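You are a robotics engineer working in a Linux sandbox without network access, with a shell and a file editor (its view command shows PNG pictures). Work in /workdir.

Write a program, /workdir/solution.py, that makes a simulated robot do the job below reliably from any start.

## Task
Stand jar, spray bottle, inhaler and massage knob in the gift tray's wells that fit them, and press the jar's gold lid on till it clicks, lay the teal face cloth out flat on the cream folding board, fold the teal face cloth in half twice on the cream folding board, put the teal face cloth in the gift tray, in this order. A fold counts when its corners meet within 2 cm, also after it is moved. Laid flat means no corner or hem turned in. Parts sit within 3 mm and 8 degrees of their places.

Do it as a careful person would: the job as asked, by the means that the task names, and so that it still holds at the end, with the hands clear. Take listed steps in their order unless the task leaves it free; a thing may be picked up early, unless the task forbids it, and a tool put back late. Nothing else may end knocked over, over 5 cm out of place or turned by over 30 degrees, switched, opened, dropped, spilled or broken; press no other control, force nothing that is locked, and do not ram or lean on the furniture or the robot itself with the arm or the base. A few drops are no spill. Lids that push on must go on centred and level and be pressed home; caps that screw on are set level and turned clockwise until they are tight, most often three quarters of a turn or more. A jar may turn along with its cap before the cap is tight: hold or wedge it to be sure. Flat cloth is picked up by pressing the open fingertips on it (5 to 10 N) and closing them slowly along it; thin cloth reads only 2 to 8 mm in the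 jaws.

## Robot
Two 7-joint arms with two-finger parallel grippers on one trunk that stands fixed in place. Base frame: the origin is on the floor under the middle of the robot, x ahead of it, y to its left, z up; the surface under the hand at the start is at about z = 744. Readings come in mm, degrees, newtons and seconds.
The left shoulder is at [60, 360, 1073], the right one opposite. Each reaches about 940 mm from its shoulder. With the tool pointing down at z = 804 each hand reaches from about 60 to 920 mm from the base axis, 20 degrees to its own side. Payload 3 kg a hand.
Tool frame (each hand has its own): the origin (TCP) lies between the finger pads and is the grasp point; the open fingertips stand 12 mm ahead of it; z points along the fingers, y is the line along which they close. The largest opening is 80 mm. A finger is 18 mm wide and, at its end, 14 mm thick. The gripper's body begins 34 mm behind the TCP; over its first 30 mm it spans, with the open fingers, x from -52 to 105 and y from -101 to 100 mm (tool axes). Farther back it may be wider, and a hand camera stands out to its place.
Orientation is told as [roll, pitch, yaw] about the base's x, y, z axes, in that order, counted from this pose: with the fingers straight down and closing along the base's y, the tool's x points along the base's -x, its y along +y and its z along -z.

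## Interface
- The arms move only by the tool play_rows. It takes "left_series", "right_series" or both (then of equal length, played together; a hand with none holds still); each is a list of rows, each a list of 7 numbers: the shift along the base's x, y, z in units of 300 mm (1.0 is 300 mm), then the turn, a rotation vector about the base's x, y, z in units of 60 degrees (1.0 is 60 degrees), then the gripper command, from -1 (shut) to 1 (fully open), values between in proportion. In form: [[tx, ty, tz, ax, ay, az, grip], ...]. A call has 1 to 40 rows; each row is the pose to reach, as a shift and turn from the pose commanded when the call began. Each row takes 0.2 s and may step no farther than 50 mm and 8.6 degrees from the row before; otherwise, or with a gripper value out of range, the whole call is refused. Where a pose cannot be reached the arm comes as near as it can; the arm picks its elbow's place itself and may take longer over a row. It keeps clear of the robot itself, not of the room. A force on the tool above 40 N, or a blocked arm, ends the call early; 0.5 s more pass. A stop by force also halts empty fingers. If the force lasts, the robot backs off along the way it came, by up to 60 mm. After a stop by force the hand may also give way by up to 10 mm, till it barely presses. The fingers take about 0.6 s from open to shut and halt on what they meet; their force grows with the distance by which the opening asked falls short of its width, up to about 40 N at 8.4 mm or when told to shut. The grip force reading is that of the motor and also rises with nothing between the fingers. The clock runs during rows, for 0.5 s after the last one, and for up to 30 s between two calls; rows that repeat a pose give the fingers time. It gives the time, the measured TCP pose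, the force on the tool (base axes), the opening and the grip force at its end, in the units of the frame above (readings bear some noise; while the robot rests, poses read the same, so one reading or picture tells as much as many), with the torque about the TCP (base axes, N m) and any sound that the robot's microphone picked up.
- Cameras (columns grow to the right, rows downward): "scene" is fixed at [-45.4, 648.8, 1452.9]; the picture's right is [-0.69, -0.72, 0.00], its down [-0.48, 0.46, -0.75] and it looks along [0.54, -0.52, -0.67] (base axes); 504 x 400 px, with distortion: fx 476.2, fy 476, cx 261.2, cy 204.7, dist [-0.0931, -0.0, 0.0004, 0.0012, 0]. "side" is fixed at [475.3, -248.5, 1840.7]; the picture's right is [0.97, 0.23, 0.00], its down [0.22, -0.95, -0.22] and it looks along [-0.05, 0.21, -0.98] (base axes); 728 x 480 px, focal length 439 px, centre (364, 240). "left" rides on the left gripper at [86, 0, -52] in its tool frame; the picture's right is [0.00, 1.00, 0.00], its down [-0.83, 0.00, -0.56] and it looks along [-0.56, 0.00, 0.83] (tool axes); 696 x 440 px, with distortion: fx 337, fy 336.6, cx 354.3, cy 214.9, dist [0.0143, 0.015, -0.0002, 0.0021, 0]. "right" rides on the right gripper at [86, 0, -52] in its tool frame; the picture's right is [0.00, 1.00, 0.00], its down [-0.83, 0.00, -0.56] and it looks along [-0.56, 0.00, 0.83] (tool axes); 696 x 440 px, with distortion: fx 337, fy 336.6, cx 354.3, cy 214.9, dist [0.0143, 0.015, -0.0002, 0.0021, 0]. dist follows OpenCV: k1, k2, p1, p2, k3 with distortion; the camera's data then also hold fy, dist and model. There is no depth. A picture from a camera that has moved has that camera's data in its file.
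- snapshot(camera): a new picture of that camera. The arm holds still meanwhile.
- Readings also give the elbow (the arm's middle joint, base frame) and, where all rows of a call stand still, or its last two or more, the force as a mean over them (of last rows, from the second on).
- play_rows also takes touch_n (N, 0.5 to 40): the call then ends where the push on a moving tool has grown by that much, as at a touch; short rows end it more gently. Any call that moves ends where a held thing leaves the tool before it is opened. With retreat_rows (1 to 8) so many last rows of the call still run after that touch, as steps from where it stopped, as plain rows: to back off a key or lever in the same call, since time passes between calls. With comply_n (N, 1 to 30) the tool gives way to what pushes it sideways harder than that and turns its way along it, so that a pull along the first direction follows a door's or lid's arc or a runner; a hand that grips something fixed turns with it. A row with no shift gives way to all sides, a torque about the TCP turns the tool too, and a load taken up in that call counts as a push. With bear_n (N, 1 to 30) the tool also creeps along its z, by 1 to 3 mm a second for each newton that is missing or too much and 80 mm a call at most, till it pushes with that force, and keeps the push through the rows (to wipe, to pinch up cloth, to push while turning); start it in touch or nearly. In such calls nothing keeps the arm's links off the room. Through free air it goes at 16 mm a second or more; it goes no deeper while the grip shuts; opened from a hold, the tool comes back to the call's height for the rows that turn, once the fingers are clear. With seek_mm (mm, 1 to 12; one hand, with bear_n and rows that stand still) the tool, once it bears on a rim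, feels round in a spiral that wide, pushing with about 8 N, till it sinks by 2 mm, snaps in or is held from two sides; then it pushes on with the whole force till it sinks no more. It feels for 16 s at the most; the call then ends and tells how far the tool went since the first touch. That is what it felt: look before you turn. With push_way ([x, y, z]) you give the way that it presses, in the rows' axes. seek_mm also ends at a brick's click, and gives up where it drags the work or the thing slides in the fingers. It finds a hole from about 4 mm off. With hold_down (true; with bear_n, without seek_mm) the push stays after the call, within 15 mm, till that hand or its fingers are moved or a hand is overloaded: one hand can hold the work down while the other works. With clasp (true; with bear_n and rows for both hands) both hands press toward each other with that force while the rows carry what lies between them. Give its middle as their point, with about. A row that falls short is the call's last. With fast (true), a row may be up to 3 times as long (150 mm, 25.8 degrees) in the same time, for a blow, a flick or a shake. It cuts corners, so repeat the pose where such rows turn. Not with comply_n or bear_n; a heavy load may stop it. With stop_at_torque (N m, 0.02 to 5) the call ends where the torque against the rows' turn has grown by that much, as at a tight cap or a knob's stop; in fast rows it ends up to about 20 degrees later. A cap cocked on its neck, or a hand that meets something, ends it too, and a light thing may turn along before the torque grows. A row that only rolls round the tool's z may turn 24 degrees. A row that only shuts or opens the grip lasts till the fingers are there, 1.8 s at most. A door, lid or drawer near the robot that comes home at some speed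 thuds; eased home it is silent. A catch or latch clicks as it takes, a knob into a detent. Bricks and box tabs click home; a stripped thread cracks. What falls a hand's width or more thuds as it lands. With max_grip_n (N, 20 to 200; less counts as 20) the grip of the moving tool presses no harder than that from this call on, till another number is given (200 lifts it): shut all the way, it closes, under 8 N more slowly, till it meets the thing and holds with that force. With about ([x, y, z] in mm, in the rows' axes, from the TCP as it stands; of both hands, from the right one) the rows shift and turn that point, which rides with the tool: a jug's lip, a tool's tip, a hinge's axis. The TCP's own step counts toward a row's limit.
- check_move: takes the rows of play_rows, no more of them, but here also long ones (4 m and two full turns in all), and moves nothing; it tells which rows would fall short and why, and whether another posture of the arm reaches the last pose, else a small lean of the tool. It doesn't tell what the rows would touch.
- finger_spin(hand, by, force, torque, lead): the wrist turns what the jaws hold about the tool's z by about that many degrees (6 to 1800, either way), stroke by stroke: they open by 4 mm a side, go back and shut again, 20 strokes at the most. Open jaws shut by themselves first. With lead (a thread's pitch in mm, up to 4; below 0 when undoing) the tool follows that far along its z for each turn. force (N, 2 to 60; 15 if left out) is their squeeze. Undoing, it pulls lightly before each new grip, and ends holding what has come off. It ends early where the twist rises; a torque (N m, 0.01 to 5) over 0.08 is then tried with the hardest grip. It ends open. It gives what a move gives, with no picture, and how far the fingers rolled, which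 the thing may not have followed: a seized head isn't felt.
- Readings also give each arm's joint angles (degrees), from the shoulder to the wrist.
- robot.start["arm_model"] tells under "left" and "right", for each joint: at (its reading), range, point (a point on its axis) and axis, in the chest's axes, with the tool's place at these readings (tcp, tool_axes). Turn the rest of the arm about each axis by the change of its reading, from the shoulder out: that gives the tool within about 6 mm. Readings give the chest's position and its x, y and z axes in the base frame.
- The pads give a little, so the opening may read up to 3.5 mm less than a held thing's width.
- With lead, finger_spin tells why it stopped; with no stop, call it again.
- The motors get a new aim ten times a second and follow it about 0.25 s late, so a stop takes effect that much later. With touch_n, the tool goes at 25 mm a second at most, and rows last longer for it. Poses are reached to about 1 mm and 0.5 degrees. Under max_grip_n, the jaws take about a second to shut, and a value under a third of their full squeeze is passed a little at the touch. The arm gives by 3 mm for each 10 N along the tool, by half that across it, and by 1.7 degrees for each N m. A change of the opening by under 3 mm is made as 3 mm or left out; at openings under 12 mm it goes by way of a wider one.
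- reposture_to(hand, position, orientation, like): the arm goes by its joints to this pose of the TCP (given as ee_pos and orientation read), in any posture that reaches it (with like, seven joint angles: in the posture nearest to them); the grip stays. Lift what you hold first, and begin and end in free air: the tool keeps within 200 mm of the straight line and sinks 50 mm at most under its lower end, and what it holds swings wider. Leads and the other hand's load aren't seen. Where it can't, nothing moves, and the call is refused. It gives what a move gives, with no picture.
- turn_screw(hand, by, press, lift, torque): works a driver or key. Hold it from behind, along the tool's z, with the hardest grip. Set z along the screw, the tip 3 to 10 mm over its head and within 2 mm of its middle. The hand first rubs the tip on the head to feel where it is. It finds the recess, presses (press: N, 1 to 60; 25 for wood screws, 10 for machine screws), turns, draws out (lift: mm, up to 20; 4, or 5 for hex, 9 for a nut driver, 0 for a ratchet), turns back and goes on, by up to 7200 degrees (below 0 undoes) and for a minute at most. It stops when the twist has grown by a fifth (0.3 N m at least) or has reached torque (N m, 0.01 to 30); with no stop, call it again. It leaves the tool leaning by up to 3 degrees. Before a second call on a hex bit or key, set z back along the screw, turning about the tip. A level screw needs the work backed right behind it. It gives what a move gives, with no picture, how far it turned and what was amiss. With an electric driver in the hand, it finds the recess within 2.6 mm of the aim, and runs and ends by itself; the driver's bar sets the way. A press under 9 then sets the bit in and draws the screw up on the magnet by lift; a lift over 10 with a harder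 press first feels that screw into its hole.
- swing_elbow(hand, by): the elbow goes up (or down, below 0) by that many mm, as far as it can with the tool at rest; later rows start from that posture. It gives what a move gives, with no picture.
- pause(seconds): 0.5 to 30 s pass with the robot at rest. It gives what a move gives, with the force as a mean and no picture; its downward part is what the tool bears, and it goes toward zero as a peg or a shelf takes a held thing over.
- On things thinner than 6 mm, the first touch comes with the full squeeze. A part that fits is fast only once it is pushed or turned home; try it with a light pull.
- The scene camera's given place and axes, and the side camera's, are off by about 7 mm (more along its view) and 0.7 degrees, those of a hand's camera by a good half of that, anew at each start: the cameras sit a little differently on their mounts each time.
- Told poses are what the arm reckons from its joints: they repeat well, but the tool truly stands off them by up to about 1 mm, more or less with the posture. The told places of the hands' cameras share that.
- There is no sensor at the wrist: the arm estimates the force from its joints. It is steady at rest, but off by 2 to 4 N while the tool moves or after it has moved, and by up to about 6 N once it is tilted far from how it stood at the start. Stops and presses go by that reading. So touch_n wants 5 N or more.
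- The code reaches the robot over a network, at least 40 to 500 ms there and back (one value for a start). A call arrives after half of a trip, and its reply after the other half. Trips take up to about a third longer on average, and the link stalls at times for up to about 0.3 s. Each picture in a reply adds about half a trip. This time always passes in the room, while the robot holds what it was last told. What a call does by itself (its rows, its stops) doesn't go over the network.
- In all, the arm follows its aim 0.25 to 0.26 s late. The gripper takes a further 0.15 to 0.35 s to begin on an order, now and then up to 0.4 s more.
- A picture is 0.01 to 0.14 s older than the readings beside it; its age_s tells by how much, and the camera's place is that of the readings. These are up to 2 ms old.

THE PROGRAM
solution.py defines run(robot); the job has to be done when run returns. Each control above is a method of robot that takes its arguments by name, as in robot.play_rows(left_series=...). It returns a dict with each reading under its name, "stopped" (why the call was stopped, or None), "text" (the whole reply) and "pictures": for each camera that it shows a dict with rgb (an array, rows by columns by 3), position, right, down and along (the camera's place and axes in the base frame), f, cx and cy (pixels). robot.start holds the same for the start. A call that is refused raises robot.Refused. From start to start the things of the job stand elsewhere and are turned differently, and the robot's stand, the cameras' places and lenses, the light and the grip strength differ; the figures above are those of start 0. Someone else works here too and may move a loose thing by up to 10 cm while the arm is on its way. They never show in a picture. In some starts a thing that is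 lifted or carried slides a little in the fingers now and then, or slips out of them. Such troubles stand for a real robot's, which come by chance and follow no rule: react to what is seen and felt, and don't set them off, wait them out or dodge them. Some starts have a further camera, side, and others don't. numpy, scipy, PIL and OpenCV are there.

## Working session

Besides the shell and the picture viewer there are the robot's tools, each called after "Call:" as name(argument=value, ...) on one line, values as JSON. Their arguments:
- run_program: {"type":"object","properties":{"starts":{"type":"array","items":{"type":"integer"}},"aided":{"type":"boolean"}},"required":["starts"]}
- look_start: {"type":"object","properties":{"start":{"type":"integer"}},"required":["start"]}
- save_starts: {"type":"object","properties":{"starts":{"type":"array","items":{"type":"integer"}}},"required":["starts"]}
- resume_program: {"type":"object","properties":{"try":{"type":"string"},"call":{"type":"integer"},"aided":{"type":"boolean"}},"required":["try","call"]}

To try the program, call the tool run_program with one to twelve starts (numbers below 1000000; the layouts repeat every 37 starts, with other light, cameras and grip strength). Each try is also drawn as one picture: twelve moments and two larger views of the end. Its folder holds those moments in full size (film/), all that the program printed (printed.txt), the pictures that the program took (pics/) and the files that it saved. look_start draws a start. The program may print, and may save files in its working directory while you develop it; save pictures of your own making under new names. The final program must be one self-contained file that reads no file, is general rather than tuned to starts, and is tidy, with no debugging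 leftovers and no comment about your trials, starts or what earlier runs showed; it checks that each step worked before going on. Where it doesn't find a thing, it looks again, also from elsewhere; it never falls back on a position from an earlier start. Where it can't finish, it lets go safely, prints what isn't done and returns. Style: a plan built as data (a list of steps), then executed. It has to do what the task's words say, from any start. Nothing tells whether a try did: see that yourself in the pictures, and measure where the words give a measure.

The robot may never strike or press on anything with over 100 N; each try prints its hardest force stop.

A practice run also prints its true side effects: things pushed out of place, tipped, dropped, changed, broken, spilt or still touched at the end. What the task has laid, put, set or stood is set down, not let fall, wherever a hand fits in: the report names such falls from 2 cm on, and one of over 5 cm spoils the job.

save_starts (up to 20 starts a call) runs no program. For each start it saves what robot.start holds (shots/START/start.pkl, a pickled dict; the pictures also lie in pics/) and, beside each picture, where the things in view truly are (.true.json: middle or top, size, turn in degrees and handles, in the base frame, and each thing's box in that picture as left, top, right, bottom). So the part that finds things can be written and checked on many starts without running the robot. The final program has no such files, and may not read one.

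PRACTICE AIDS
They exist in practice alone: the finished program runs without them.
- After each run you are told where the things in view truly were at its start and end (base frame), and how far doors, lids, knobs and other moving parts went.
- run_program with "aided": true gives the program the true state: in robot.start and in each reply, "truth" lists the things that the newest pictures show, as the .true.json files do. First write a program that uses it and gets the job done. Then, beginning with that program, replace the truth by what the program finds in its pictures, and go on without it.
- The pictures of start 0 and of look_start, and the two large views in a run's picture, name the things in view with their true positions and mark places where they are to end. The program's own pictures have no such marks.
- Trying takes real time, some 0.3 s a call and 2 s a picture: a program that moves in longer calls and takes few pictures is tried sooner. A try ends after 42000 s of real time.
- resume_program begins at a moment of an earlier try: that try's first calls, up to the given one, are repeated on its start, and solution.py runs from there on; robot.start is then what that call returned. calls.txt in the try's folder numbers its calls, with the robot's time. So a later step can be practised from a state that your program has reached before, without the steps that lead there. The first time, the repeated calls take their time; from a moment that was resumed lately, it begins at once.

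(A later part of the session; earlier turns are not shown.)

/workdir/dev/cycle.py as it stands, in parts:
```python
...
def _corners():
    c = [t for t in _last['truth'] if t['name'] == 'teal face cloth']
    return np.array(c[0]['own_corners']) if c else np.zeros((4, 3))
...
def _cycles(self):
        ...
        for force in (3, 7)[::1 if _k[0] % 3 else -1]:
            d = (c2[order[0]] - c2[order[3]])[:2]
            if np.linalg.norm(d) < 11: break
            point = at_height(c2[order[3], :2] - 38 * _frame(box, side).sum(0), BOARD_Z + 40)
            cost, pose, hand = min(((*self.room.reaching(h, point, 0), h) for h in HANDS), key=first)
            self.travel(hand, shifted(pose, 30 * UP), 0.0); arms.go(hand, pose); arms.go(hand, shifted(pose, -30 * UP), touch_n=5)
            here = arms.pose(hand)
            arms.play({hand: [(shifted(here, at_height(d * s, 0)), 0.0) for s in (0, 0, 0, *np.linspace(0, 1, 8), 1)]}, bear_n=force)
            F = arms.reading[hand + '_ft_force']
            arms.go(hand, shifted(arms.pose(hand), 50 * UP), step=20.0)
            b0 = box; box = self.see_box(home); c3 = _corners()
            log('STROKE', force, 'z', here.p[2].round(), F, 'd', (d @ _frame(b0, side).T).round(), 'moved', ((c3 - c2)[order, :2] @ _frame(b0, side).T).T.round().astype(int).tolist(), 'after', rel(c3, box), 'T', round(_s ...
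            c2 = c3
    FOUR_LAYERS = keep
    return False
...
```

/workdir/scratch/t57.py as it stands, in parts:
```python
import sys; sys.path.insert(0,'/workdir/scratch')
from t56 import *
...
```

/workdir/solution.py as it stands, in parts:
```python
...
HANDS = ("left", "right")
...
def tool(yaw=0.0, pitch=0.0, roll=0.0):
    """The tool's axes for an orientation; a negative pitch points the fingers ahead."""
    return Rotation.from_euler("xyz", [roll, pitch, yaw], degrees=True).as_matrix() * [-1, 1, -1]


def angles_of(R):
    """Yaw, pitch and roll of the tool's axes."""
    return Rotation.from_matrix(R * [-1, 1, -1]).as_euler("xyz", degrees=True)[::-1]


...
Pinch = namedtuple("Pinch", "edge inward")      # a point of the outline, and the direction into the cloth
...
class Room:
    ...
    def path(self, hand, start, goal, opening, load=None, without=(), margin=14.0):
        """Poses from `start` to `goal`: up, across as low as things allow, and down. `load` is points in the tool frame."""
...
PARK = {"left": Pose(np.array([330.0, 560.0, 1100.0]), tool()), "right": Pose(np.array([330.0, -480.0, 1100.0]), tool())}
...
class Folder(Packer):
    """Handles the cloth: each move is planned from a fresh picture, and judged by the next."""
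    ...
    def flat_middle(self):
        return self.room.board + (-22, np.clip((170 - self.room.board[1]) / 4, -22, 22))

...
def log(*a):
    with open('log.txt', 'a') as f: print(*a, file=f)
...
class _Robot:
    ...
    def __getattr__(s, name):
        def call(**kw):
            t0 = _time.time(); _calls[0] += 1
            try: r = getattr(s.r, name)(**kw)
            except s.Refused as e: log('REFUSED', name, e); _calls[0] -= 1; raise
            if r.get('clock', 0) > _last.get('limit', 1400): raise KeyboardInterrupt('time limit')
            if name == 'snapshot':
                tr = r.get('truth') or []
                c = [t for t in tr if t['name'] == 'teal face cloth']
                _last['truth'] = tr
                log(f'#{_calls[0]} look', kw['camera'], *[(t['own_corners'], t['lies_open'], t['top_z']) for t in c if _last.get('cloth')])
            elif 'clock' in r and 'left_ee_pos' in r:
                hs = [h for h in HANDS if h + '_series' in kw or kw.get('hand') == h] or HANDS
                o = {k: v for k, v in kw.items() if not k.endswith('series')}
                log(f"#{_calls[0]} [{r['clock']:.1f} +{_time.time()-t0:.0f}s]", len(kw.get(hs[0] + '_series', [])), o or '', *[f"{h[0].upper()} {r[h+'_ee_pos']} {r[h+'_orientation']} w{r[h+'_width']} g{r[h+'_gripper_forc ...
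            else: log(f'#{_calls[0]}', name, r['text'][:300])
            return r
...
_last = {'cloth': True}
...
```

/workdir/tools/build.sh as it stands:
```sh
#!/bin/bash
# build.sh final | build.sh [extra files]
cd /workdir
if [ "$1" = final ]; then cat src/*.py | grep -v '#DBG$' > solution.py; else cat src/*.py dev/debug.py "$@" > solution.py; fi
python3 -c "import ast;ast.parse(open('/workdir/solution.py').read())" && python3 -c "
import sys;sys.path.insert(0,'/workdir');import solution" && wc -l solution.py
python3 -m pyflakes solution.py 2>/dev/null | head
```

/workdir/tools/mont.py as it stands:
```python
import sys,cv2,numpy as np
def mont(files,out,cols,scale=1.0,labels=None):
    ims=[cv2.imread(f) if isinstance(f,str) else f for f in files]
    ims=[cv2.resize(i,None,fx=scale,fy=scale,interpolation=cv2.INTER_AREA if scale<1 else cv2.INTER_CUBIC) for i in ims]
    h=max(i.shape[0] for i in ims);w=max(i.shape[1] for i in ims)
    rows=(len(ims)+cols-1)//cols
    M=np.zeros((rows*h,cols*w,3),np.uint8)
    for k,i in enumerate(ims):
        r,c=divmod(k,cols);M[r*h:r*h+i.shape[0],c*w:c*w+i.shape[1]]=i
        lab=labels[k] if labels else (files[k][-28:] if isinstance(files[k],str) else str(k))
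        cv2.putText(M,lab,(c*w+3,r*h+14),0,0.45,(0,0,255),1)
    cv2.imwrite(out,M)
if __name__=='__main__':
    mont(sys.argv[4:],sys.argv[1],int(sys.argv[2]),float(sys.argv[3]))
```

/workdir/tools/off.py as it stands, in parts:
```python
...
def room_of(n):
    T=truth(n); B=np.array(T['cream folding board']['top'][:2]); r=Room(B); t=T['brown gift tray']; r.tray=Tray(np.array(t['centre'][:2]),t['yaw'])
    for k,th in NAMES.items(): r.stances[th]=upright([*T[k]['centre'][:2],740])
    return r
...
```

```bash
cd /workdir; cat src/35_cloth.py src/40_arms.py; cat scratch/t50.py | head -40
```

```text
# ---------------------------------------------------------------- the cloth

CLOTH_SIDE = 296.0
CLOTH_Z = 748.0
STRIPE = (18.0, 30.0)       # from the striped hem
CORNER_INSET = 14.0         # a pinch lies this far along the hem from its corner

Pinch = namedtuple("Pinch", "edge inward")      # a point of the outline, and the direction into the cloth


class Corner(namedtuple("Corner", "tip hems")):
    """A free corner, with the directions of its striped hem and of its plain one."""

    def pinch(self, hem):
        return Pinch(self.tip + CORNER_INSET * self.hems[hem], self.hems[1 - hem])


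def corner_parts(hems, step):
    """The patches round a corner with these hems, as weights: two of teal, one of the stripe, two beside the cloth."""
    half = round(48 / step)
    offsets = np.stack(np.meshgrid(*[np.arange(-half, half + 1) * step] * 2, indexing="ij"), -1)
    along, inward = np.moveaxis(offsets @ hems.T, -1, 0)
    near = (along > 3) & (along < 24)
    parts = (near & (inward > 3) & (inward < STRIPE[0] - 3), near & (inward > STRIPE[1] + 3) & (inward < STRIPE[1] + 9),
             near & (inward > STRIPE[0] + 3) & (inward < STRIPE[1] - 3),
             (along > -8) & (along < -2.5) & (inward > -6) & (inward < 32),
             (inward > -8) & (inward < -2.5) & (along > -6) & (along < 24))
    return [np.float32(part / part.sum()) for part in parts]


class Cloth:
    """The cloth as a picture shows it from above."""

    def __init__(self, plan, teal, shape):
        self.plan, self.teal, self.shape = plan, teal, shape
        contour = max(cv2.findContours(shape.astype(np.uint8), cv2.RETR_EXTERNAL, cv2.CHAIN_APPROX_NONE)[0], key=len)
        self.outline = ndimage.gaussian_filter1d(plan.place(contour[:, 0, ::-1]), 1.5, axis=0, mode="wrap")
        self.area = shape.sum() * plan.step ** 2
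        self.middle = plan.grid[shape].mean(0)
        self.whole = not (ndimage.binary_dilation(shape, iterations=4) & ~plan.seen).any()

    def corners(self):
        """The corners that lie free, known by their right angle and the end of a stripe."""
        rows, columns = (slice(max(c.min() - 35, 0), c.max() + 35) for c in np.nonzero(self.shape))
        shapes = [np.array([direction(a), side * across(direction(a))]) for a in range(0, 360, 6) for side in (-1, 1)]
        beside = self.plan.seen & ~self.shape
        maps = [np.float32(m[rows, columns]) for m in (self.teal, self.teal, self.shape & ~self.teal, beside, beside)]
        scores = np.array([np.prod([cv2.filter2D(m, -1, part, borderType=cv2.BORDER_CONSTANT)
                                    for m, part in zip(maps, corner_parts(hems, self.plan.step))], 0) for hems in shapes])
        found = []
        for _ in range(6):
            best, row, column = np.unravel_index(scores.argmax(), scores.shape)
            if scores[best, row, column] < 0.85:
                break
            top, left = max(row - 12, 0), max(column - 12, 0)
            window = scores[:, top:row + 13, left:column + 13]
            alike, down, right = np.nonzero(window > scores[best, row, column] - 0.04)
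            tip = self.plan.place([rows.start + top + down.mean(), columns.start + left + right.mean()])
            found.append(Corner(tip, np.array([unit(hem) for hem in np.mean([shapes[k] for k in alike], 0)])))
            window[:] = 0
        return found

    def covers(self, points):
        return self.plan.read(self.shape.astype(np.float32), points) > 0.5

    def pinch_near(self, xy):
        """The pinch at the point of the outline that is nearest to xy."""
        edge = self.outline[np.linalg.norm(self.outline - xy, axis=1).argmin()]
        around = edge + 25 * ring(36)
        return Pinch(edge, unit((around[self.covers(around)] - edge).sum(0)))

    def bulges(self):
        """Pinches where the outline juts out, the sharpest first."""
        filled = self.covers(self.outline[:, None] + 30 * ring(36)).mean(1) - np.linalg.norm(self.outline - self.middle, axis=1) / 1500
        peaks = np.nonzero(filled == ndimage.minimum_filter1d(filled, 45, mode="wrap"))[0]
        return [self.pinch_near(self.outline[k]) for k in sorted(peaks, key=lambda k: filled[k])]

    def ends(self):
        """Pinches at the two points of the outline that lie farthest apart."""
        points = self.outline[::3]
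        lengths = np.linalg.norm(points[:, None] - points, axis=-1)
        return [self.pinch_near(points[k]) for k in np.unravel_index(lengths.argmax(), lengths.shape)]

    def hem_run(self, corner, hem):
        """How far one of a corner's hems runs on in the open, about straight."""
        for length in range(30, 140, 5):
            point = corner.tip + length * corner.hems[hem]
            pinch = self.pinch_near(point)
            if dist(pinch.edge, point) > 3 + 0.1 * length or pinch.inward @ corner.hems[1 - hem] < 0.85:
                break
        return length

    def box(self, ahead):
        """The corners of the smallest rectangle round the cloth: near right, far right, far left, near left."""
        points = cv2.boxPoints(cv2.minAreaRect(self.outline.astype(np.float32))).astype(float)
        along = max((unit(b - a) for a, b in zip(points, np.roll(points, 1, 0))), key=lambda side: side @ ahead)
        return np.array([max(points, key=lambda p: p @ (x * along + y * across(along))) for x, y in ((-1, -1), (1, -1), (1, 1), (-1, 1))])

    def square(self):
        """The tips of the four corners, ordered as those of the box, if the cloth lies flat; else None."""
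        if len(self.corners) != 4:
            return None
        tips = np.array([min((corner.tip for corner in self.corners), key=lambda tip: dist(tip, p)) for p in self.box((1, 0))])
        sides = np.linalg.norm(tips - np.roll(tips, 1, 0), axis=1)
        diagonals = np.linalg.norm(tips[:2] - tips[2:], axis=1) / math.sqrt(2)
        inside = tips + 12 * np.array([unit(tips.mean(0) - tip) for tip in tips])
        filled = self.covers(np.linspace(inside, np.roll(inside, 1, 0), 40)).all()
        return tips if filled and min(*sides, *diagonals) > CLOTH_SIDE - 16 else None

    def blocks(self):
        """Columns as high as the cloth may be heaped."""
        depth = ndimage.distance_transform_edt(self.shape)[::20, ::20] * self.plan.step
        highest = 80 if self.area < 0.4 * CLOTH_SIDE ** 2 else 40
        return [Block(*xy, 0, 0, 0, 20, TABLE_Z + min(25 + 1.3 * d, highest), True)
                for xy, d in zip(self.plan.grid[::20, ::20][depth > 6], depth[depth > 6])]


def sight_cloth(view, low, high, least=2500):
    """The largest patch of the cloth that the view shows between these bounds, or None."""
    plan = Plan(view, low, high, CLOTH_Z, 1.5)
    teal = ndimage.binary_opening((likeness(plan.colour, *TEAL) > 0.3) & plan.seen, iterations=1)
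    labels, count = ndimage.label(ndimage.binary_fill_holes(cv2.morphologyEx(teal.astype(np.uint8), cv2.MORPH_CLOSE, disc(8))))
    areas = np.bincount(labels.ravel(), minlength=2)[1:] * plan.step ** 2
    return Cloth(plan, teal, labels == areas.argmax() + 1) if areas.max() > least else None


def corner_spread(view, box, corner, z):
    """How far apart the layers' tips lie at this corner of a folded cloth's box; infinite if they don't lie orderly.

    The outline shows the tips that stick out, and the end of the stripe that of the top layer.
    """
    tip = box[corner]
    outward = np.array([unit(tip - box[corner - 1]), unit(tip - box[(corner + 1) % 4])])
    plan = Plan(view, tip - 150, tip + 150, z, 0.75)
    near = (np.abs((tip - plan.grid) @ outward.T - 45) < 60).all(-1)
    teal = ndimage.binary_opening((likeness(plan.colour, *TEAL) > 0.3) & plan.seen, iterations=2)
    if (teal & near).sum() < 4000:
        return math.inf
    level = plan.colour[..., 2]
    pale = (cv2.morphologyEx(teal.astype(np.uint8), cv2.MORPH_CLOSE, disc(13)) > 0) & (level > np.median(level[teal]) + 0.3)
    even = ndimage.gaussian_gradient_magnitude(level, 1.0) < 0.022
    labels, count = ndimage.label(ndimage.binary_opening(pale & even & near & ~teal, iterations=2))
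    if not count:
        return math.inf
    stripe = plan.grid[labels == np.bincount(labels.ravel())[1:].argmax() + 1]
    along = np.linalg.svd(stripe - stripe.mean(0), full_matrices=False)[2][0]
    along, aside = sorted((way * np.sign(way @ outward.sum(0)) for way in (along, across(along))), key=lambda way: -abs(way @ along))
    reach = stripe @ along
    tips = [stripe[reach > reach.max() - 8].mean(0) + 3.5 * along + (np.mean(STRIPE) + 3) * aside]
    points = plan.grid[teal & near] - 2 * outward.sum(0)
    tips += [points[(points @ (direction(angle) @ outward)).argmax()] for angle in (25, 65)]
    log('tips', np.ptp(reach), *tips) #DBG
    return max(dist(a, b) for a, b in itertools.combinations(tips, 2))


# ---------------------------------------------------------------- the arms

FELL_SHORT = "the arm fell short"


def box_points(x, y, z, step=12.0):
    """Points on the surface of a box."""
    grid = np.stack(np.meshgrid(*[np.linspace(a, b, math.ceil((b - a) / step) + 1) for a, b in (x, y, z)], indexing="ij"), -1)
    inner = np.zeros(grid.shape[:3], bool)
    inner[1:-1, 1:-1, 1:-1] = True
    return grid[~inner]


HAND_BODY = np.vstack([box_points((-20, 20), (-101, 101), (-74, -34), 14), box_points((-52, -28), (-16, 16), (-90, -43)),
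                       box_points((68, 108), (-16, 16), (-76, -36), 14), box_points((20, 68), (-6, 6), (-80, -62)),
                       box_points((-22, 22), (-101, 101), (-100, -99), 25),
                       *(at_height(52 * ring(12), z) for z in (-110, -150, -200))])


@functools.lru_cache(maxsize=32)
def hand_points(opening):
    """Points on the hand, in its tool frame."""
    finger = np.array([[x, opening / 2 + share * thickness, z] for x in (-9.5, 0, 9.5) for share in (0, 0.5, 1)
                       for z, thickness in ((FINGERTIP, 14), (4, 14), (-6, 16), (-16, 20), (-26, 25))])
    return np.vstack([finger, finger * (1, -1, 1), HAND_BODY])


def bearing(hand, xy):
    return heading(np.asarray(xy)[:2] - SHOULDER[hand][:2])


def stretch(hand, pose):
    """How far the wrist lies from the shoulder."""
    arm = pose.p - WRIST_BACK * pose.R[:, 2] - SHOULDER[hand]
    along = arm @ pose.R[:, 2]
    return math.hypot(along, np.linalg.norm(arm - along * pose.R[:, 2]) - WRIST_OFFSET)


def wrist_bend(hand, pose):
    """How far the tool points below the line of the forearm, with the elbow up, and how far aside."""
    ahead = direction(bearing(hand, pose.p))
    lean = math.atan2(pose.R[:2, 2] @ ahead, -pose.R[2, 2])
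    out = dist(pose.p[:2], SHOULDER[hand][:2]) - WRIST_BACK * math.sin(lean) - WRIST_OFFSET * math.cos(lean)
    up = pose.p[2] - SHOULDER[hand][2] - WRIST_BACK * pose.R[2, 2] - WRIST_OFFSET * math.sin(lean)
    length = math.hypot(out, up)
    corner = math.acos(np.clip((FOREARM ** 2 + length ** 2 - UPPER_ARM ** 2) / (2 * FOREARM * length), -1, 1))
    return math.degrees(math.atan2(up, out) - corner - lean) + 78, math.degrees(math.asin(pose.R[:2, 2] @ across(ahead)))


def reach_left(hand, pose):
    """How well the arm reaches this pose: above 0 it does."""
    length, (bend, aside) = stretch(hand, pose), wrist_bend(hand, pose)
    twist = (angles_of(pose.R)[0] - bearing(hand, pose.p)) * SIDE[hand]
    return min(710 - length, (length - 195) / 3, 115 - twist, twist + 190, 2 * (bend + max(28, abs(aside) - 12)), 2 * (170 - bend))


def hands_apart(poses, opening):
    """The gap between the two hands at these poses."""
    left, right = (poses[hand].p + hand_points(opening) @ poses[hand].R.T for hand in HANDS)
    return cKDTree(left).query(right)[0].min()


class Arms:
    """Moves and pictures of the robot, in absolute poses. Openings are in mm."""

    def __init__(self, robot):
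        self.robot, self.reading = robot, robot.start
        self.opening = {hand: 80.0 for hand in HANDS}
        self.cameras = {}
        self.sounds = []

    def pose(self, hand):
        roll, pitch, yaw = self.reading[hand + "_orientation"]
        return Pose(np.array(self.reading[hand + "_ee_pos"], float), tool(yaw, pitch, roll))

    def width(self, hand):
        return self.reading[hand + "_width"]

    def dropped(self, hand):
        return self.width(hand) < 2 or "left the tool" in (self.reading.get("stopped") or "")

    def twisted(self, hand):
        """Whether the shoulder or the wrist has turned over, so that its joints soon come to their ends."""
        joints = self.reading[hand + "_joint angles"]
        return abs(joints[0] + SIDE[hand] * bearing(hand, self.pose(hand).p)) > 100 or (joints[5] < 0 and abs(joints[4]) > 100)

    def reposture(self, hand, point, yaw):
        """Go to the point by the joints, ending with the elbow up and the fingers down."""
        out = bearing(hand, point)
        with contextlib.suppress(self.robot.Refused):
            self.reading = self.robot.reposture_to(hand=hand, position=point.tolist(), orientation=[0, 0, yaw],
                                                   like=[-SIDE[hand] * out, 10, 0, 115, 0, 55, SIDE[hand] * (yaw - out)])

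    def raise_elbow(self, hand):
        with contextlib.suppress(self.robot.Refused):
            self.reading = self.robot.swing_elbow(hand=hand, by=60)

    def look(self, hand):
        view = View(self.robot.snapshot(camera=hand)["pictures"][hand], self.pose(hand), self.width(hand))
        return self.cameras[hand].adopt(view) if hand in self.cameras else view

    def rows(self, hand, track):
        start = self.pose(hand)
        return [[*((pose.p - start.p) / 300).tolist(),
                 *(Rotation.from_matrix(pose.R @ start.R.T).as_rotvec(degrees=True) / 60).tolist(),
                 float(np.clip(opening / 40 - 1, -1, 1))] for pose, opening in track]

    def play(self, tracks, **options):
        """Play, for each hand, a list of (pose, opening). Returns why it was stopped, or None."""
        count = max(map(len, tracks.values()))
        tracks = {hand: track + track[-1:] * (count - len(track)) for hand, track in tracks.items()}
        done = 0
        while done < count:
            end = min(done + 40, count)
            for hand, track in tracks.items():
                end = next((i for i in range(done + 1, end) if turn_between(self.pose(hand), track[i][0]) > 160), end)
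            self.reading = self.robot.play_rows(
                **{hand + "_series": self.rows(hand, track[done:end]) for hand, track in tracks.items()}, **options)
            self.opening.update({hand: track[end - 1][1] for hand, track in tracks.items()})
            self.sounds.append(self.reading.get("heard"))
            if self.reading["stopped"]:
                return self.reading["stopped"]
            for hand, track in tracks.items():
                here, aim, ahead = self.pose(hand), track[end - 1][0], track[min(end, count - 1)][0]
                short = any(key.startswith(hand + " hand out of reach") for key in self.reading)
                if short and (dist(here.p, aim.p) > 3 or turn_between(here, aim) > 2):
                    return FELL_SHORT
                if end < count and (dist(here.p, ahead.p) > 49 or turn_between(here, ahead) > 8.5):
                    return FELL_SHORT
            done = end
        return None

    def move(self, paths, opening=None, step=42.0, ease=True, **options):
        """Move each hand through its list of poses, all hands in step. Returns why it was stopped, or None."""
        paths = {hand: [self.pose(hand), *path] for hand, path in paths.items()}
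        count = max(map(len, paths.values()))
        paths = {hand: path + path[-1:] * (count - len(path)) for hand, path in paths.items()}
        lengths = np.max([[max(dist(a.p, b.p) / step, turn_between(a, b) / 7.0, 1e-4) for a, b in zip(path, path[1:])]
                          for path in paths.values()], 0)
        marks = np.concatenate([[0], lengths.cumsum()])
        halts = [0] + [i for i in range(1, count - 1) if ease and any(
            unit(path[i].p - path[i - 1].p) @ unit(path[i + 1].p - path[i].p) < 0.5 for path in paths.values())] + [count - 1]
        times = []
        for a, b in zip(marks[halts], marks[halts[1:]]):
            paces = np.array([0.5, *[1.0] * max(math.ceil(b - a - 0.9), 0), 0.4]) if ease and b - a > 0.5 \
                else np.ones(math.ceil(b - a))
            times += list(a + (b - a) * paces.cumsum() / paces.sum())
        places = np.interp(times, marks, np.arange(count))
        legs = np.minimum(places.astype(int), count - 2)
        return self.play({hand: [(between(path[i], path[i + 1], place - i), self.opening[hand] if opening is None else opening)
                                 for i, place in zip(legs, places)] for hand, path in paths.items()}, **options)

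    def go(self, hand, *path, **options):
        return self.move({hand: path}, **options)

    def grip(self, hand, opening):
        self.play({hand: [(self.pose(hand), opening)]})

    def press(self, hand, force, rows, **options):
        """Bear straight down with this force."""
        return self.play({hand: [(self.pose(hand), self.opening[hand])] * rows}, bear_n=force, push_way=[0, 0, -1], **options)
import sys; sys.path.insert(0,'/workdir/tools')
from off import *
class Dummy: start={}
def folder(n):
    f=Folder(Dummy()); f.room=room_of(n); f.placed=set(THINGS); f.room.stances={t:upright(f.place_of(t)) for t in THINGS}; return f
if __name__=='__main__':
  for n in range(37):
    f=folder(n); m=f.flat_middle(); h=148
    out=[]
    for dx in (0,-15,12):
        box=m+(dx,0)+np.array([(0,-h),(h-10,-h),(h-10,h),(0,h)])
        ends=box[1:3]+45*unit(box[0]-box[1]); s=''
        for hand,(edge,target) in itertools.product(HANDS,(ends,ends[::-1])):
            plan=f.turn_over({hand:Pinch(edge,unit(target-edge))},{hand:target},TWO_LAYERS,36)
            s+=f'{plan.cost:4.0f}'
        for edge,target in (ends,ends[::-1]):
            half=box+np.where(((box-box.mean(0))@(target-edge)<0)[:,None],(target-edge)/2,0)
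            s+=f' s{f.stowing(half,unit(target-edge)).cost:4.0f}'
        out.append(s)
    print(n,f.room.board,(f.room.tray.middle-f.room.board).round(),round(f.room.tray.yaw),' | '.join(out),flush=True)
```

```bash
cd /workdir; cat src/50_room.py | sed -n 1,267p; cat src/60_job.py
```

```text
# ---------------------------------------------------------------- what is where, and how to keep clear of it

Block = namedtuple("Block", "x y half_x half_y yaw rounding top soft", defaults=(False,))
Grasp = namedtuple("Grasp", "cost hand pose width opening")
Putting = namedtuple("Putting", "cost yaw")

LEANS = (0, 10, 18, 25, 32, 40, 46)
FALLEN_LEANS = (-58, -50, -35, -18, 0, 12, 22, 30, 38)
MOST_YAW = 172
YAWS = range(-170, 171, 10)
GRIP_SLACK = 16.0       # the jaws open this much wider than what they are to take
CLOTH_BITE = 40.0       # their usual opening for a pinch of cloth


def gaps(points, blocks):
    """For each point and block: the distance beside it, and the height above it."""
    x, y, half_x, half_y, yaw, rounding, top, _ = np.array(blocks, np.float32).T
    points = points.astype(np.float32)
    dx, dy = points[:, :1] - x, points[:, 1:2] - y
    c, s = np.cos(np.radians(yaw)), np.sin(np.radians(yaw))
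    u, v = np.abs(dx * c + dy * s) - half_x, np.abs(dy * c - dx * s) - half_y
    return np.hypot(np.maximum(u, 0), np.maximum(v, 0)) + np.minimum(np.maximum(u, v), 0) - rounding, points[:, 2:] - top


def tip_depth(lean):
    """How far the fingertips of a leaning hand reach below its TCP."""
    return FINGERTIP * math.cos(math.radians(lean)) + 9 * abs(math.sin(math.radians(lean)))


def yaws_along(angle):
    return [np.clip(wrap(angle + side), -MOST_YAW, MOST_YAW) for side in (0, 180)]


def lean_for(held):
    """The lean of the hand at which a held thing is upright."""
    return math.degrees(math.atan2(-held.R[0, 2], -held.R[2, 2]))


def by_its_ends(held):
    return abs(held.R[1, 2]) > 0.7


def holding_pose(held, yaw, base):
    """The hand that holds a thing upright with its foot at `base`."""
    R = tool(yaw, -lean_for(held))
    return Pose(base - R @ held.p, R)


def on_its_side(thing, held):
    """What counts as a held thing's foot and upright axes when it is to be laid down."""
    R = tool() if by_its_ends(held) else tool(0, -wrap(lean_for(held) - 90, 180))
    stance = absolute(Pose(np.zeros(3), R), held)
    return relative(Pose(np.zeros(3), R), upright(at_height(thing.middle(stance), thing.bottom(stance))))


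class Room:
    """The places of the board, the tray, the things and the cloth, as last seen."""

    def __init__(self, board):
        self.board = board
        self.low, self.high = board + TABLE_LOW, board + TABLE_HIGH
        self.wall = board[0] + WALL_X
        self.tray = None
        self.stances = {}
        self.cloth = []
        self.failures = []

    def floor_at(self, xy):
        """The height of the surface there, or None off the table."""
        xy = np.asarray(xy)[:2]
        if (xy < self.low - 12).any() or (xy > self.high + 12).any():
            return None
        if self.tray and self.tray.covers(xy):
            return INSERT_Z if self.tray.local(xy)[1] > INSERT_FROM else TRAY_FLOOR_Z
        return BOARD_Z if (np.abs(xy - self.board) < BOARD_HALF).all() else TABLE_Z

    def stands_level(self, thing, stance):
        return stands(stance) and len({self.floor_at(stance.p[:2] + offset) for offset in thing.profile[1, 0] * ring(8)}) == 1

    def blocks(self, without=()):
        found = [Block(*(self.low + self.high) / 2, *(self.high - self.low) / 2, 0, 0, TABLE_Z),
                 Block(*self.board, BOARD_HALF, BOARD_HALF, 0, 0, BOARD_Z)]
        for low, high, top in KEEP_OUT:
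            found.append(Block(*(self.board + np.add(low, high) / 2), *np.subtract(high, low) / 2, 0, 0, top))
        if self.tray:
            (x, y), wall = TRAY_HALF, TRAY_WALL / 2
            parts = [((0, 0), (x, y), TRAY_FLOOR_Z), ((0, (y + INSERT_FROM) / 2), (x, (y - INSERT_FROM) / 2), INSERT_Z)]
            for side in (-1, 1):
                parts += [((side * (x - wall), 0), (wall, y), RIM_Z), ((0, side * (y - wall)), (x, wall), RIM_Z)]
            found += [Block(*self.tray.point(middle), *half, self.tray.yaw, 0, top) for middle, half, top in parts]
        for thing, stance in self.stances.items():
            if thing not in without:
                found += thing.blocks(stance)
        return found + self.cloth

    def hard_blocks(self):
        return [block for block in self.blocks() if not block.soft]

    def crowding(self, hand, pose, opening, blocks):
        """What speaks against this pose of the hand; infinite where it is out of reach or touches something."""
        reach = reach_left(hand, pose)
        if reach < 0:
            return math.inf
        points = pose.p + hand_points(opening) @ pose.R.T
        wall = self.wall - points[:, 0].max()
        beside, above = gaps(points[points[:, 2] < pose.p[2] + 130], blocks)
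        clear = np.maximum(beside, above).min(0)
        soft = np.array([block.soft for block in blocks])
        if wall < 4 or (clear[~soft] < 2.5).any():
            return math.inf
        return float((np.maximum(12 - clear[~soft], 0) ** 2).sum() + 4 * max(5 - clear[soft].min(initial=5), 0)
                     + max(15 - wall, 0) ** 2 + 0.2 * max(20 - reach, 0) ** 2)

    def near(self, point, without=()):
        return [block for block in self.blocks(without) if gaps(point[None], [block])[0] < 220]

    def usual_holds(self, thing, stance):
        """Poses of the hand round a thing's upper end: (cost, pose, width, opening)."""
        axis, widths = stance.R[:, 2], (thing.grip_width, thing.grip_width + GRIP_SLACK)
        if tilt(stance) < 20:
            foot = stance.p - (np.clip(stance.p[0] + 27 - self.wall, 0, 6), 0, 0)
            for lean, yaw in itertools.product(LEANS, YAWS):
                yield 0.5 * lean, Pose(foot + (thing.grip_height - FINGERTIP + tip_depth(lean)) * axis, tool(yaw, -lean)), *widths
            return
        height = min(thing.grip_height, thing.height + 2)
        point = stance.p + (height if tilt(stance) < 120 else thing.height - height) * axis
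        for lean, yaw in itertools.product(FALLEN_LEANS, yaws_along(heading(axis)) if tilt(stance) < 160 else YAWS):
            lowest = max(self.floor_at(point[:2] + 22 * direction(yaw + side)) or TABLE_Z for side in (-90, 90))
            yield 0.5 * abs(lean), Pose(at_height(point, max(point[2], lowest + 3 + tip_depth(lean))), tool(yaw, -lean)), *widths

    def awkward_holds(self, thing, stance):
        """Other poses of the hand, for a thing in a tight place: anywhere along it, askew, or by its ends."""
        axis = stance.R[:, 2]
        if not 20 < tilt(stance) < 160:
            ways = [(0, thing.height - 4 if axis[2] > 0 else 4, yaw, 0) for yaw in YAWS]
        else:
            ways = [(abs(skew) + 40 * abs(share - 0.5), share * thing.height, yaw, skew) for share in (0.15, 0.33, 0.5, 0.67, 0.85)
                    for skew in (0, -22, 22) for yaw in yaws_along(heading(axis) + skew)]
        holds = [(cost, stance.p + height * axis, yaw, thing.width_at(height), abs(skew) / 2) for cost, height, yaw, skew in ways]
        if abs(axis[2]) < 0.25:
            holds += [(25, thing.middle(stance), yaw, thing.height, 0) for yaw in yaws_along(heading(axis) + 90)]
        for (cost, point, yaw, width, extra), lean, high, slack in itertools.product(holds, FALLEN_LEANS, (0, 1), (GRIP_SLACK, 7)):
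            if width + extra + 6 < 80:
                pose = Pose(point + high * (tip_depth(lean) - 4) * UP, tool(yaw, -lean))
                yield 30 + cost + 0.5 * abs(lean) + 10 * high - 2 * (slack - GRIP_SLACK), pose, width, min(width + extra + slack, 80)

    def misgiving(self, hand, pose):
        """What speaks against a pose like those that have failed."""
        return sum(80 for other in self.failures if other.hand == hand and dist(other.pose.p, pose.p) < 10 and turn_between(other.pose, pose) < 22)

    def pushing(self, thing):
        """The best way to shove a thing by one of its ends: (cost, hand, pose behind it, last pose), or None."""
        stance, found = self.stances[thing], []
        middle, hull = thing.middle(stance), thing.hull(stance)
        blocks, others = self.near(middle), self.near(middle, (thing,))
        goal = self.tray.point(COMPARTMENT) if self.tray.covers(middle) else self.board
        for way, share in itertools.product(ring(12), (-0.3, 0.3)):
            point = (middle + share * thing.height * stance.R[:, 2])[:2]
            behind = ((point - hull[:, :2]) @ way)[np.abs((point - hull[:, :2]) @ across(way)) < 20].max(initial=0) + 22
            floors = [self.floor_at(point + along * way) for along in (-behind, 0, 35, 130)]
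            if None in floors:
                continue
            for hand, lean, yaw in itertools.product(HANDS, (0, 22, 42), range(-90, 91, 30)):
                start = Pose(at_height(point - behind * way, max(floors[:3]) + tip_depth(lean) + 5), tool(yaw, -lean))
                end = shifted(start, at_height((behind + 35) * way, 0))
                cost = 150 * (1 - way @ unit(goal - point)) + 0.5 * lean + self.misgiving(hand, start) + self.crowding(hand, start, 0, blocks)
                if cost < math.inf:
                    cost += max(self.crowding(hand, between(start, end, part), 0, others) for part in (0.5, 1))
                    found.append((cost, hand, start, end))
        return min((push for push in found if push[0] < math.inf), key=first, default=None)

    def grasps(self, hand, thing, stance, without=(), awkward=False):
        """The best way to hold the thing for each slant that it may have between the fingers."""
        blocks, best = self.near(stance.p, (thing, *without)), {}
        for cost, pose, width, opening in (self.awkward_holds if awkward else self.usual_holds)(thing, stance):
            slant = round(lean_for(relative(pose, stance)) / 3)
            cost += 0.05 * abs(angles_of(pose.R)[0] - bearing(hand, stance.p))
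            cost += self.misgiving(hand, pose)
            least = best[slant].cost if slant in best else math.inf
            if cost < least and (cost := cost + self.crowding(hand, pose, round(opening), blocks)) < least:
                best[slant] = Grasp(cost, hand, pose, width, opening)
        return list(best.values())

    def putting(self, hand, held, base, opening, without=()):
        """The best way to stand a held thing at `base`; its cost is infinite if there is none."""
        blocks = self.near(base, without)
        if by_its_ends(held) or not -80 < lean_for(held) < 50:
            return Putting(math.inf, 0)
        return min(Putting(self.crowding(hand, holding_pose(held, yaw, base), round(opening), blocks)
                           + 0.05 * abs(yaw - bearing(hand, base)), yaw) for yaw in YAWS)

    def transfers(self, thing, stance, goal, without=(), laying=False, awkward=False):
        """The ways for one hand to stand, or lay, the thing at `goal`: (cost, taking, putting), the best first."""
        found = []
        for hand in HANDS:
            for take in self.grasps(hand, thing, stance, awkward=awkward):
                held = relative(take.pose, stance)
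                rest = on_its_side(thing, held) if laying else held
                put = self.putting(hand, rest, goal, take.opening, (thing, *without))
                if put.cost < math.inf:
                    found.append((take.cost + put.cost + 0.5 * abs(lean_for(rest)), take, put))
        return sorted(found, key=first)

    def reaching(self, hand, point, yaw):
        """The hand at this point, leaning, swung round and raised no more than it has to be: (cost, pose)."""
        axis = at_height(across(direction(bearing(hand, point))), 0)
        blocks = self.hard_blocks()
        for rise, swing in itertools.product((0, 14), (0, 20, -20)):
            poses = [(lean, Pose(point + rise * UP, turn(axis, -lean) @ tool(yaw + swing))) for lean in (0, 8, 16, 22, 27, 35, -12, -25)]
            cost, pose = min(((self.crowding(hand, pose, CLOTH_BITE, blocks) + abs(lean), pose) for lean, pose in poses), key=first)
            if cost < math.inf:
                break
        return cost + abs(swing) + 2 * rise, pose

    def pinching(self, hand, pinch, bite):
        """The ways to set the open fingertips on the cloth, one on each side of its edge: (cost, yaw, pose)."""
        middle = pinch.edge + bite.depth * pinch.inward
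        floor = self.floor_at(middle) or TABLE_Z
        blocks, found = self.near(at_height(middle, floor)), []
        for side, lean in itertools.product((90, -90), (0, 12, -12, 22, -22, 32, -32)):
            yaw = wrap(heading(pinch.inward) + side)
            R = turn(at_height(across(pinch.inward), 0), -bite.roll) @ tool(yaw, -lean)
            pose = Pose(at_height(middle, floor + tip_depth(lean) + 2 + (bite.opening / 2 + 7) * math.sin(math.radians(bite.roll))), R)
            found.append((self.crowding(hand, shifted(pose, 10 * UP), bite.opening, blocks) + 2 * abs(lean), yaw, pose))
        return sorted((option for option in found if option[0] < math.inf), key=first)

    def free_spots(self, thing):
        """Places on the board with room for a hand, those that both hands reach best first."""
        spots = [at_height(self.board + offset, BOARD_Z) for offset in itertools.product((-130, -40, 50), (-120, 0, 120))]
        spots = [s for s in spots if all(dist(s[:2], stance.p[:2]) > 80 for t, stance in self.stances.items() if t is not thing)]
        return sorted(spots, key=lambda s: max(dist(s, SHOULDER[hand]) for hand in HANDS))

    def path(self, hand, start, goal, opening, load=None, without=(), margin=14.0):
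        """Poses from `start` to `goal`: up, across as low as things allow, and down. `load` is points in the tool frame."""
        count = max(math.ceil(dist(start.p[:2], goal.p[:2]) / 15), math.ceil(turn_between(start, goal) / 5), 1)
        shape = hand_points(opening) if load is None else np.vstack([hand_points(opening), load])
        blocks, poses = self.blocks(without), []
        for k in range(count + 1):
            pose = between(start, goal, k / count)
            if 0 < k < count:
                pose = shifted(pose, -max(stretch(hand, pose) - 703, 0) * at_height(direction(bearing(hand, pose.p)), 0))
                pose = shifted(pose, (-max((pose.p + shape @ pose.R.T)[:, 0].max() - self.wall + 10, 0), 0, 0))
            beside, above = gaps(pose.p + shape @ pose.R.T, blocks)
            poses.append(shifted(pose, max(margin - above[beside < margin + 4].min(initial=margin), 0) * UP))
        heights = ndimage.maximum_filter1d([pose.p[2] for pose in poses], 5)
        steps = np.arange(count + 1)
        heights = (heights - 12.0 * np.abs(steps[:, None] - steps)).max(1)
        poses = [Pose(at_height(pose.p, z), pose.R) for pose, z in zip(poses, heights)]
        path = [start]
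        for pose in poses + [goal]:
            if dist(pose.p, path[-1].p) > 0.5 or turn_between(pose, path[-1]) > 0.2:
                path.append(pose)
        return path[1:] or [goal]

    def viewpoint(self, hand, target, height, yaw=0.0, aslant=0.0):
        """A pose from which the hand's camera, that high above it, sees the target well, from straight above or aslant."""
        options = []
        for pitch, aside, swing in itertools.product((22, 12, 2, -8, -18), (0, 8, 16), (0, 0.5, 1)):
            toward, slant = yaw + swing * (bearing(hand, target) - yaw), CAMERA_TILT - pitch - 7 + aside
            R = tool(toward, pitch)
            camera = at_height(target[:2] - height * math.tan(math.radians(slant)) * direction(toward), target[2] + height)
            pose = Pose(camera - R @ CAMERA_SPOT, R)
            if reach_left(hand, pose) > 5 and (pose.p + hand_points(80) @ R.T)[:, 0].max() < self.wall - 20:
                options.append((abs(slant - aslant) + 2 * aside + 0.2 * abs(toward - yaw), pose))
        return min(options, key=first, default=(0, None))[1]


# ---------------------------------------------------------------- looking round and getting about

PARK = {"left": Pose(np.array([330.0, 560.0, 1100.0]), tool()), "right": Pose(np.array([330.0, -480.0, 1100.0]), tool())}
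SURVEYS = (((480, 400), (480, -100)), ((420, 250), (420, -200)), ((560, 520), (560, 60)))
SURVEY_Z = 1130.0
LID_SEAT = 30.0         # the shut lid's rim above the jar's foot


class Worker:
    """The robot at its workplace."""

    def __init__(self, robot):
        self.arms = Arms(robot)
        self.room = None
        self.placed = set()
        self.load = None
        self.setbacks = 0

    def park(self, hand):
        if dist(self.arms.pose(hand).p, PARK[hand].p) > 30:
            self.follow(hand, PARK[hand], 80.0)

    def follow(self, hand, goal, opening, load=None, without=(), step=42.0):
        """Go to the goal by a free path. Returns why the move was stopped, or None."""
        arms = self.arms
        for attempt in range(3):
            start = arms.pose(hand)
            path = self.room.path(hand, start, goal, max(opening, arms.width(hand)), load, without)
            if opening > arms.opening[hand] and path[0].p[2] > start.p[2] + 5:      # the jaws open once they are clear
                arms.go(hand, path.pop(0), step=step)
            stop = arms.go(hand, *path or [goal], opening=opening, step=step)
            if attempt == 0 and (stop == FELL_SHORT or arms.twisted(hand)):
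                self.untwist(hand, goal)
            elif stop != FELL_SHORT:
                break
        return stop

    def untwist(self, hand, goal):
        """Bring the arm back to its usual posture, high over the goal and away from the wall."""
        def aloft(point):
            point = np.array([min(point[0], self.room.wall - 200), point[1], max(point[2], 1000)])
            reach = point[:2] - SHOULDER[hand][:2]
            return at_height(SHOULDER[hand][:2] + min(np.linalg.norm(reach), 680) * unit(reach), point[2])

        arms = self.arms
        for side_step in ((0, 0, 0), (0, 0, 0), (60, 0, 0), (20, SIDE[hand] * 60, 0), (30, 0, -20)):
            here = shifted(arms.pose(hand), side_step)
            arms.go(hand, here, Pose(at_height(here.p, max(here.p[2], 900)), here.R), Pose(aloft(here.p), here.R))
            if arms.pose(hand).p[2] > 890:
                return arms.reposture(hand, aloft(goal.p), float(angles_of(goal.R)[0]))
            arms.raise_elbow(hand)

    def travel(self, hand, goal, opening=80.0, **options):
        self.park(OTHER[hand])
        return self.follow(hand, goal, opening, **options)

    def view_of(self, target, height, hands=HANDS, yaw=0.0, aslant=0.0):
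        """A picture of the target by the first of these hands that gets there."""
        for hand in hands:
            pose = self.room.viewpoint(hand, target, height, yaw, aslant)
            if pose is not None:
                self.travel(hand, pose)
                return self.arms.look(hand)
        raise Trouble("no hand gets a view of the place")

    def nearest_hands(self, xy):
        return sorted(HANDS, key=lambda hand: dist(xy[:2], SHOULDER[hand][:2]))

    def survey(self):
        """Find the board, calibrate the hands' cameras on it, and find the tray and the things."""
        arms, views, middle = self.arms, {hand: [] for hand in HANDS}, None
        for places in SURVEYS:
            arms.move({hand: [Pose(at_height(xy, SURVEY_Z), tool(0, 12))] for hand, xy in zip(HANDS, places)}, opening=80.0)
            for hand in HANDS:
                views[hand].append(arms.look(hand))
            middle = find_board(views["left"] + views["right"])
            if middle is not None:
                break
        else:
            raise Trouble("the folding board was not found")
        self.room = Room(middle)
        for hand, side in (("right", 1), ("left", -1)):
            for count, (height, yaw) in enumerate(((330, 0), (270, 55), (300, 25), (250, -30), (360, 10))):
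                views[hand].append(self.view_of(at_height(middle, BOARD_Z), height, [hand], side * yaw))
                if count and (camera := Camera(views[hand], middle)).fits:
                    break
            else:
                raise Trouble(f"the {hand} hand's camera could not be calibrated")
            arms.cameras[hand] = camera
        self.room = Room(np.mean([camera.board for camera in arms.cameras.values()], 0))
        views = [arms.cameras[hand].adopt(view) for hand in ("right", "left") for view in views[hand]]
        if not any(map(self.note_tray, views)):
            self.search(self.note_tray, (0, -330), "gift tray")
        for view in views:
            self.note_things(view)
        view = self.view_of(at_height(self.room.board + (-70, 340), TABLE_Z), 400)
        self.note_things(view)
        self.note_cloth(view)
        for thing in THINGS:
            if thing not in self.room.stances:
                self.search_thing(thing)
        return True

    def search(self, note, near, name):
        """Look over the table, beginning at that place, till `note` reports success with a picture."""
        spots = sorted(itertools.product((-90, 90), (-330, -110, 110, 350)), key=lambda spot: dist(spot, near))
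        for yaw, spot in itertools.product((0, 40), [near, *spots]):
            target = at_height(self.room.board + spot, TABLE_Z)
            found = note(self.view_of(target, 300, self.nearest_hands(target), yaw))
            if found:
                return found
        raise Trouble(f"the {name} was not found")

    def search_thing(self, thing):
        """Find a thing that is not where it was, however it has come to lie."""
        last = self.room.stances.pop(thing, None)
        near = (0, 330) if last is None else np.clip(last.p[:2] - self.room.board, (-140, -400), (140, 430))
        self.search(lambda view: self.examine(view, thing), near, thing.name)

    def examine(self, view, thing):
        """Follow up what looks like the thing in a picture with a second one. Returns whether it is the thing."""
        room, tried = self.room, []
        with self.hiding(view, thing):
            guesses = guess_stances(view, thing, room.floor_at)
            for middle in map(thing.middle, guesses):
                if len(tried) == 2 or any(dist(middle, other) < 30 for other in tried):
                    continue
                tried.append(middle)
                for yaw, aslant in sorted(((0, 0), (0, 28), (55, 28), (-55, 28)), key=lambda way: abs(
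                        dist(unit(view.place - middle), unit([*-math.tan(math.radians(way[1])) * direction(way[0]), 1])) - 0.55))[:2]:
                    second = self.view_of(middle, 230, self.nearest_hands(middle), yaw, aslant)
                    with self.hiding(second, thing):
                        score, stance = max((triangulate([view, second], thing, guess) for guess in guesses), key=first)
                    log('examine', score, thing.middle(stance), tilt(stance), heading(stance.R[:, 2])) #DBG
                    if score:
                        floor = room.floor_at(stance.p) or TABLE_Z
                        level = stands(stance) and abs(stance.p[2] - floor) < 6
                        room.stances[thing] = upright(at_height(thing.middle(stance), floor)) if level else stance
                        return True
        return False

    def hiding(self, view, thing):
        """Meanwhile the picture does not count where other things cover it from nearer by."""
        place = self.room.stances.get(thing)
        limit = math.inf if place is None else dist(place.p[:2], view.place[:2]) - 5
        return view.without({other: stance for other, stance in self.room.stances.items()
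                             if dist(stance.p[:2], view.place[:2]) < limit and other is not thing and (thing, other) != (LID, JAR)})

    def note_things(self, view):
        for thing in THINGS:
            if thing not in self.placed and not (self.load and self.load.thing is thing):
                self.note_thing(view, thing)

    def note_thing(self, view, thing):
        """Update a loose thing's place from a picture. Returns whether that shows it."""
        room, stance = self.room, None
        last = room.stances.get(thing)
        if last is not None:
            with self.hiding(view, thing):
                stance = confirm(view, thing, last, SLIDING if stands(last) else SWIVELLING)[1]
        if stance is None and (last is None or stands(last)):
            stance = find_standing(view, thing, lambda xy: None if room.tray.covers(xy, 15) else room.floor_at(xy))
        if stance is not None:
            room.stances[thing] = stance
        return stance is not None

    def note_cloth(self, view):
        """The cloth in a picture, or None; the hands will keep clear of it."""
        cloth = sight_cloth(view, self.room.low - 90, self.room.high + 30)
        if cloth:
            self.room.cloth = cloth.blocks()
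        return cloth

    def note_tray(self, view, well=None):
        """Update the tray's place from a picture, most exactly at the given empty well. Returns whether that worked."""
        room = self.room
        tray = room.tray and self.fit_tray(view, room.tray, well)
        if tray is None:
            rough = sight_tray(view, room.low, room.high)
            tray = rough and self.fit_tray(view, rough, well)
        if tray is not None:
            room.tray = tray
            room.stances.update({thing: upright(self.place_of(thing)) for thing in self.placed})
        return tray is not None

    def fit_tray(self, view, tray, well):
        """The tray near this place, by its empty wells or else by the things in it; or None."""
        taken = {thing: upright(tray.well(thing.name)) for thing in self.placed if thing.name in WELLS}
        empty = sorted(set(WELLS) - {thing.name for thing in taken}, key=lambda name: (name != well, -WELLS[name][2]))
        if empty:
            with view.without(taken):
                found = fit_wells(view, tray, empty)
            if found or well:
                return found
        if LID in self.placed:
            taken[LID] = shifted(taken.pop(JAR), LID_SEAT * UP)
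        pairs = []
        for thing, stance in taken.items():
            fitted = fit_outline([view], thing, stance, reaches=(9.0, 5.0, 3.0, 2.0), lowest=INSERT_Z + 2)
            if edge_match(view, thing, fitted, INSERT_Z + 2) > 0.7:
                pairs.append((tray.local(stance.p), fitted.p[:2]))
        if len(pairs) < min(max(len(taken), 2), 3):
            return None
        wells, places = np.swapaxes(pairs, 0, 1)
        fit = least_squares(lambda v: (Tray(v[:2], v[2]).point(wells) - places).ravel(), [*tray.middle, tray.yaw])
        log('tray by things', fit.x, fit.fun) #DBG
        return Tray(fit.x[:2], fit.x[2]) if np.abs(fit.fun).max() < 3 else None

    def place_of(self, thing):
        """Where the thing's foot is to end."""
        return self.room.tray.well(JAR.name) + LID_SEAT * UP if thing is LID else self.room.tray.well(thing.name)
```

```bash
cd /workdir; cat tools/off.py | head -40; cat > scratch/t80.py <<'EOF'
import sys, os; sys.path.insert(0,'/workdir/tools'); os.chdir('/workdir/scratch')
from off import *
import solution as S
class Mock:
    class Refused(Exception): pass
    def __init__(s):
        s.r=dict(clock=0,stopped=None)
        for h in HANDS:
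            s.r.update({h+'_ee_pos':list(PARK[h].p),h+'_orientation':[0,0,0],h+'_width':80,h+'_gripper_force':0,h+'_ft_force':[0,0,0],h+'_joint angles':[0,0,0,100,0,50,0]})
        s.start=dict(s.r)
    def play_rows(s,**kw):
        for h in HANDS:
            rows=kw.get(h+'_series')
            if rows:
                rows=np.array(rows); st=np.diff(np.vstack([np.zeros(7),rows]),axis=0)
                assert len(rows)<=40 and np.linalg.norm(st[:,:3],axis=1).max()*300<=50 and np.linalg.norm(st[:,3:6],axis=1).max()*60<8.7
                r,p,y=s.r[h+'_orientation']; R=Rotation.from_rotvec(rows[-1,3:6]*60,degrees=True).as_matrix()@tool(y,p,r)
                y,p,r=angles_of(R); s.r[h+'_orientation']=[r,p,y]
                s.r[h+'_ee_pos']=list(np.array(s.r[h+'_ee_pos'])+rows[-1,:3]*300); s.r[h+'_width']=max((rows[-1,6]+1)*40,12)
        s.r['clock']+=1
        return dict(s.r)
    def snapshot(s,camera): return dict(truth=TR)
    def reposture_to(s,hand,position,orientation,like):
        s.r[hand+'_ee_pos']=position; s.r[hand+'_orientation']=orientation; return dict(s.r)
for n in (16,11,3):
    m=S._Robot(Mock()); f=Folder(m); f.room=room_of(n); f.placed=set(); f.side=-1
    c=f.flat_middle()+(70,-74); box=c+np.array([(-78,-78),(78,-78),(78,78),(-78,78)])
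    TR=[dict(name='teal face cloth',own_corners=[[*(box[1]+(-k*4,k*3)),746+3*k] for k in range(4)],lies_open=0,top_z=760)]; S._last['truth']=TR
    class C:
        def box(s,a): return box
        def pinch_near(s,e): return Pinch(e,None)
    f.cloth=C(); f.see_box=lambda *a: box; f.arms.look=lambda h: None; S.sight_cloth=lambda *a: C()
    open('log.txt','w'); S._cycles(f); os.system("grep -E '^(TOW|STROKE|EXC)' log.txt | head -4")
EOF
tools/build.sh dev/cycle.py; python3 scratch/t80.py 2>&1 | tail -20
```

```text
import sys,json,glob,os,time,re,pickle
sys.path.insert(0,'/workdir/tools')
from mont import mont
import numpy as np, cv2
np.set_printoptions(precision=2,suppress=True,linewidth=200)
import types,builtins
builtins.log=lambda *a:None
sol=types.ModuleType('sol'); sys.modules['sol']=sol
for f in sorted(glob.glob('/workdir/src/*.py')):
    exec(compile(open(f).read(),f,'exec'),sol.__dict__)
globals().update({k:v for k,v in sol.__dict__.items() if not k.startswith('__')})
def pic(f):
    d=json.load(open(f[:-4]+'.json')); d['rgb']=cv2.cvtColor(cv2.imread(f),cv2.COLOR_BGR2RGB); return d
def run8(d):
    m=json.load(open(d+'/meta.json')); fs=[f for f in sorted(glob.glob(d+'/pics/*.png')) if not os.path.basename(f).startswith('000')]
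    out=[]
    for f,(c,tag,p,R) in zip(fs,m['tags']):
        v=View(pic(f),Pose(np.array(p),np.array(R)),80); v.f=f
        out.append((c,tag,v))
    return out,m['T']
def bgr(i): return cv2.cvtColor(i,cv2.COLOR_RGB2BGR)
def cal8(d):
    vs,T=run8(d)
    b=find_board([v for c,tag,v in vs if tag=='survey'])
    Bs={}
    for h in HANDS:
        cam=Camera([v for c,tag,v in vs if c==h and tag in('survey','cal')],b); assert cam.fits
        Bs[h]=cam.board
        for c,tag,v in vs:
            if c==h: cam.adopt(v)
    return vs,T,Bs
NAMES=dict(zip(['green balm jar','sealed spray bottle','white inhaler stick','wooden massage knob','gold lid'],THINGS))
def truth(n):
    T={}
    for f in glob.glob(f'/workdir/shots/{n}/**/*.true.json',recursive=True):
        d=json.load(open(f)); d=d if isinstance(d,list) else d.get('things',d)
        for t in d: T[t['name']]=t
    return T
def room_of(n):
    T=truth(n); B=np.array(T['cream folding board']['top'][:2]); r=Room(B); t=T['brown gift tray']; r.tray=Tray(np.array(t['centre'][:2]),t['yaw'])
2375 solution.py
Traceback (most recent call last):
  File "/workdir/scratch/t80.py", line 33, in <module>
    open('log.txt','w'); S._cycles(f); os.system("grep -E '^(TOW|STROKE|EXC)' log.txt | head -4")
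                         ~~~~~~~~~^^^
  File "/workdir/solution.py", line 2344, in _cycles
    if self.pinch(plan):
       ~~~~~~~~~~^^^^^^
  File "/workdir/src/70_fold.py", line 90, in pinch
    close = sight_cloth(arms.look(hand), edge - 70, edge + 70, 400)
  File "/workdir/src/35_cloth.py", line 123, in sight_cloth
    plan = Plan(view, low, high, CLOTH_Z, 1.5)
  File "/workdir/src/20_view.py", line 111, in __init__
    self.colour, self.seen = view.sample(at_height(self.grid, z))
                             ^^^^^^^^^^^
AttributeError: 'NoneType' object has no attribute 'sample'
```

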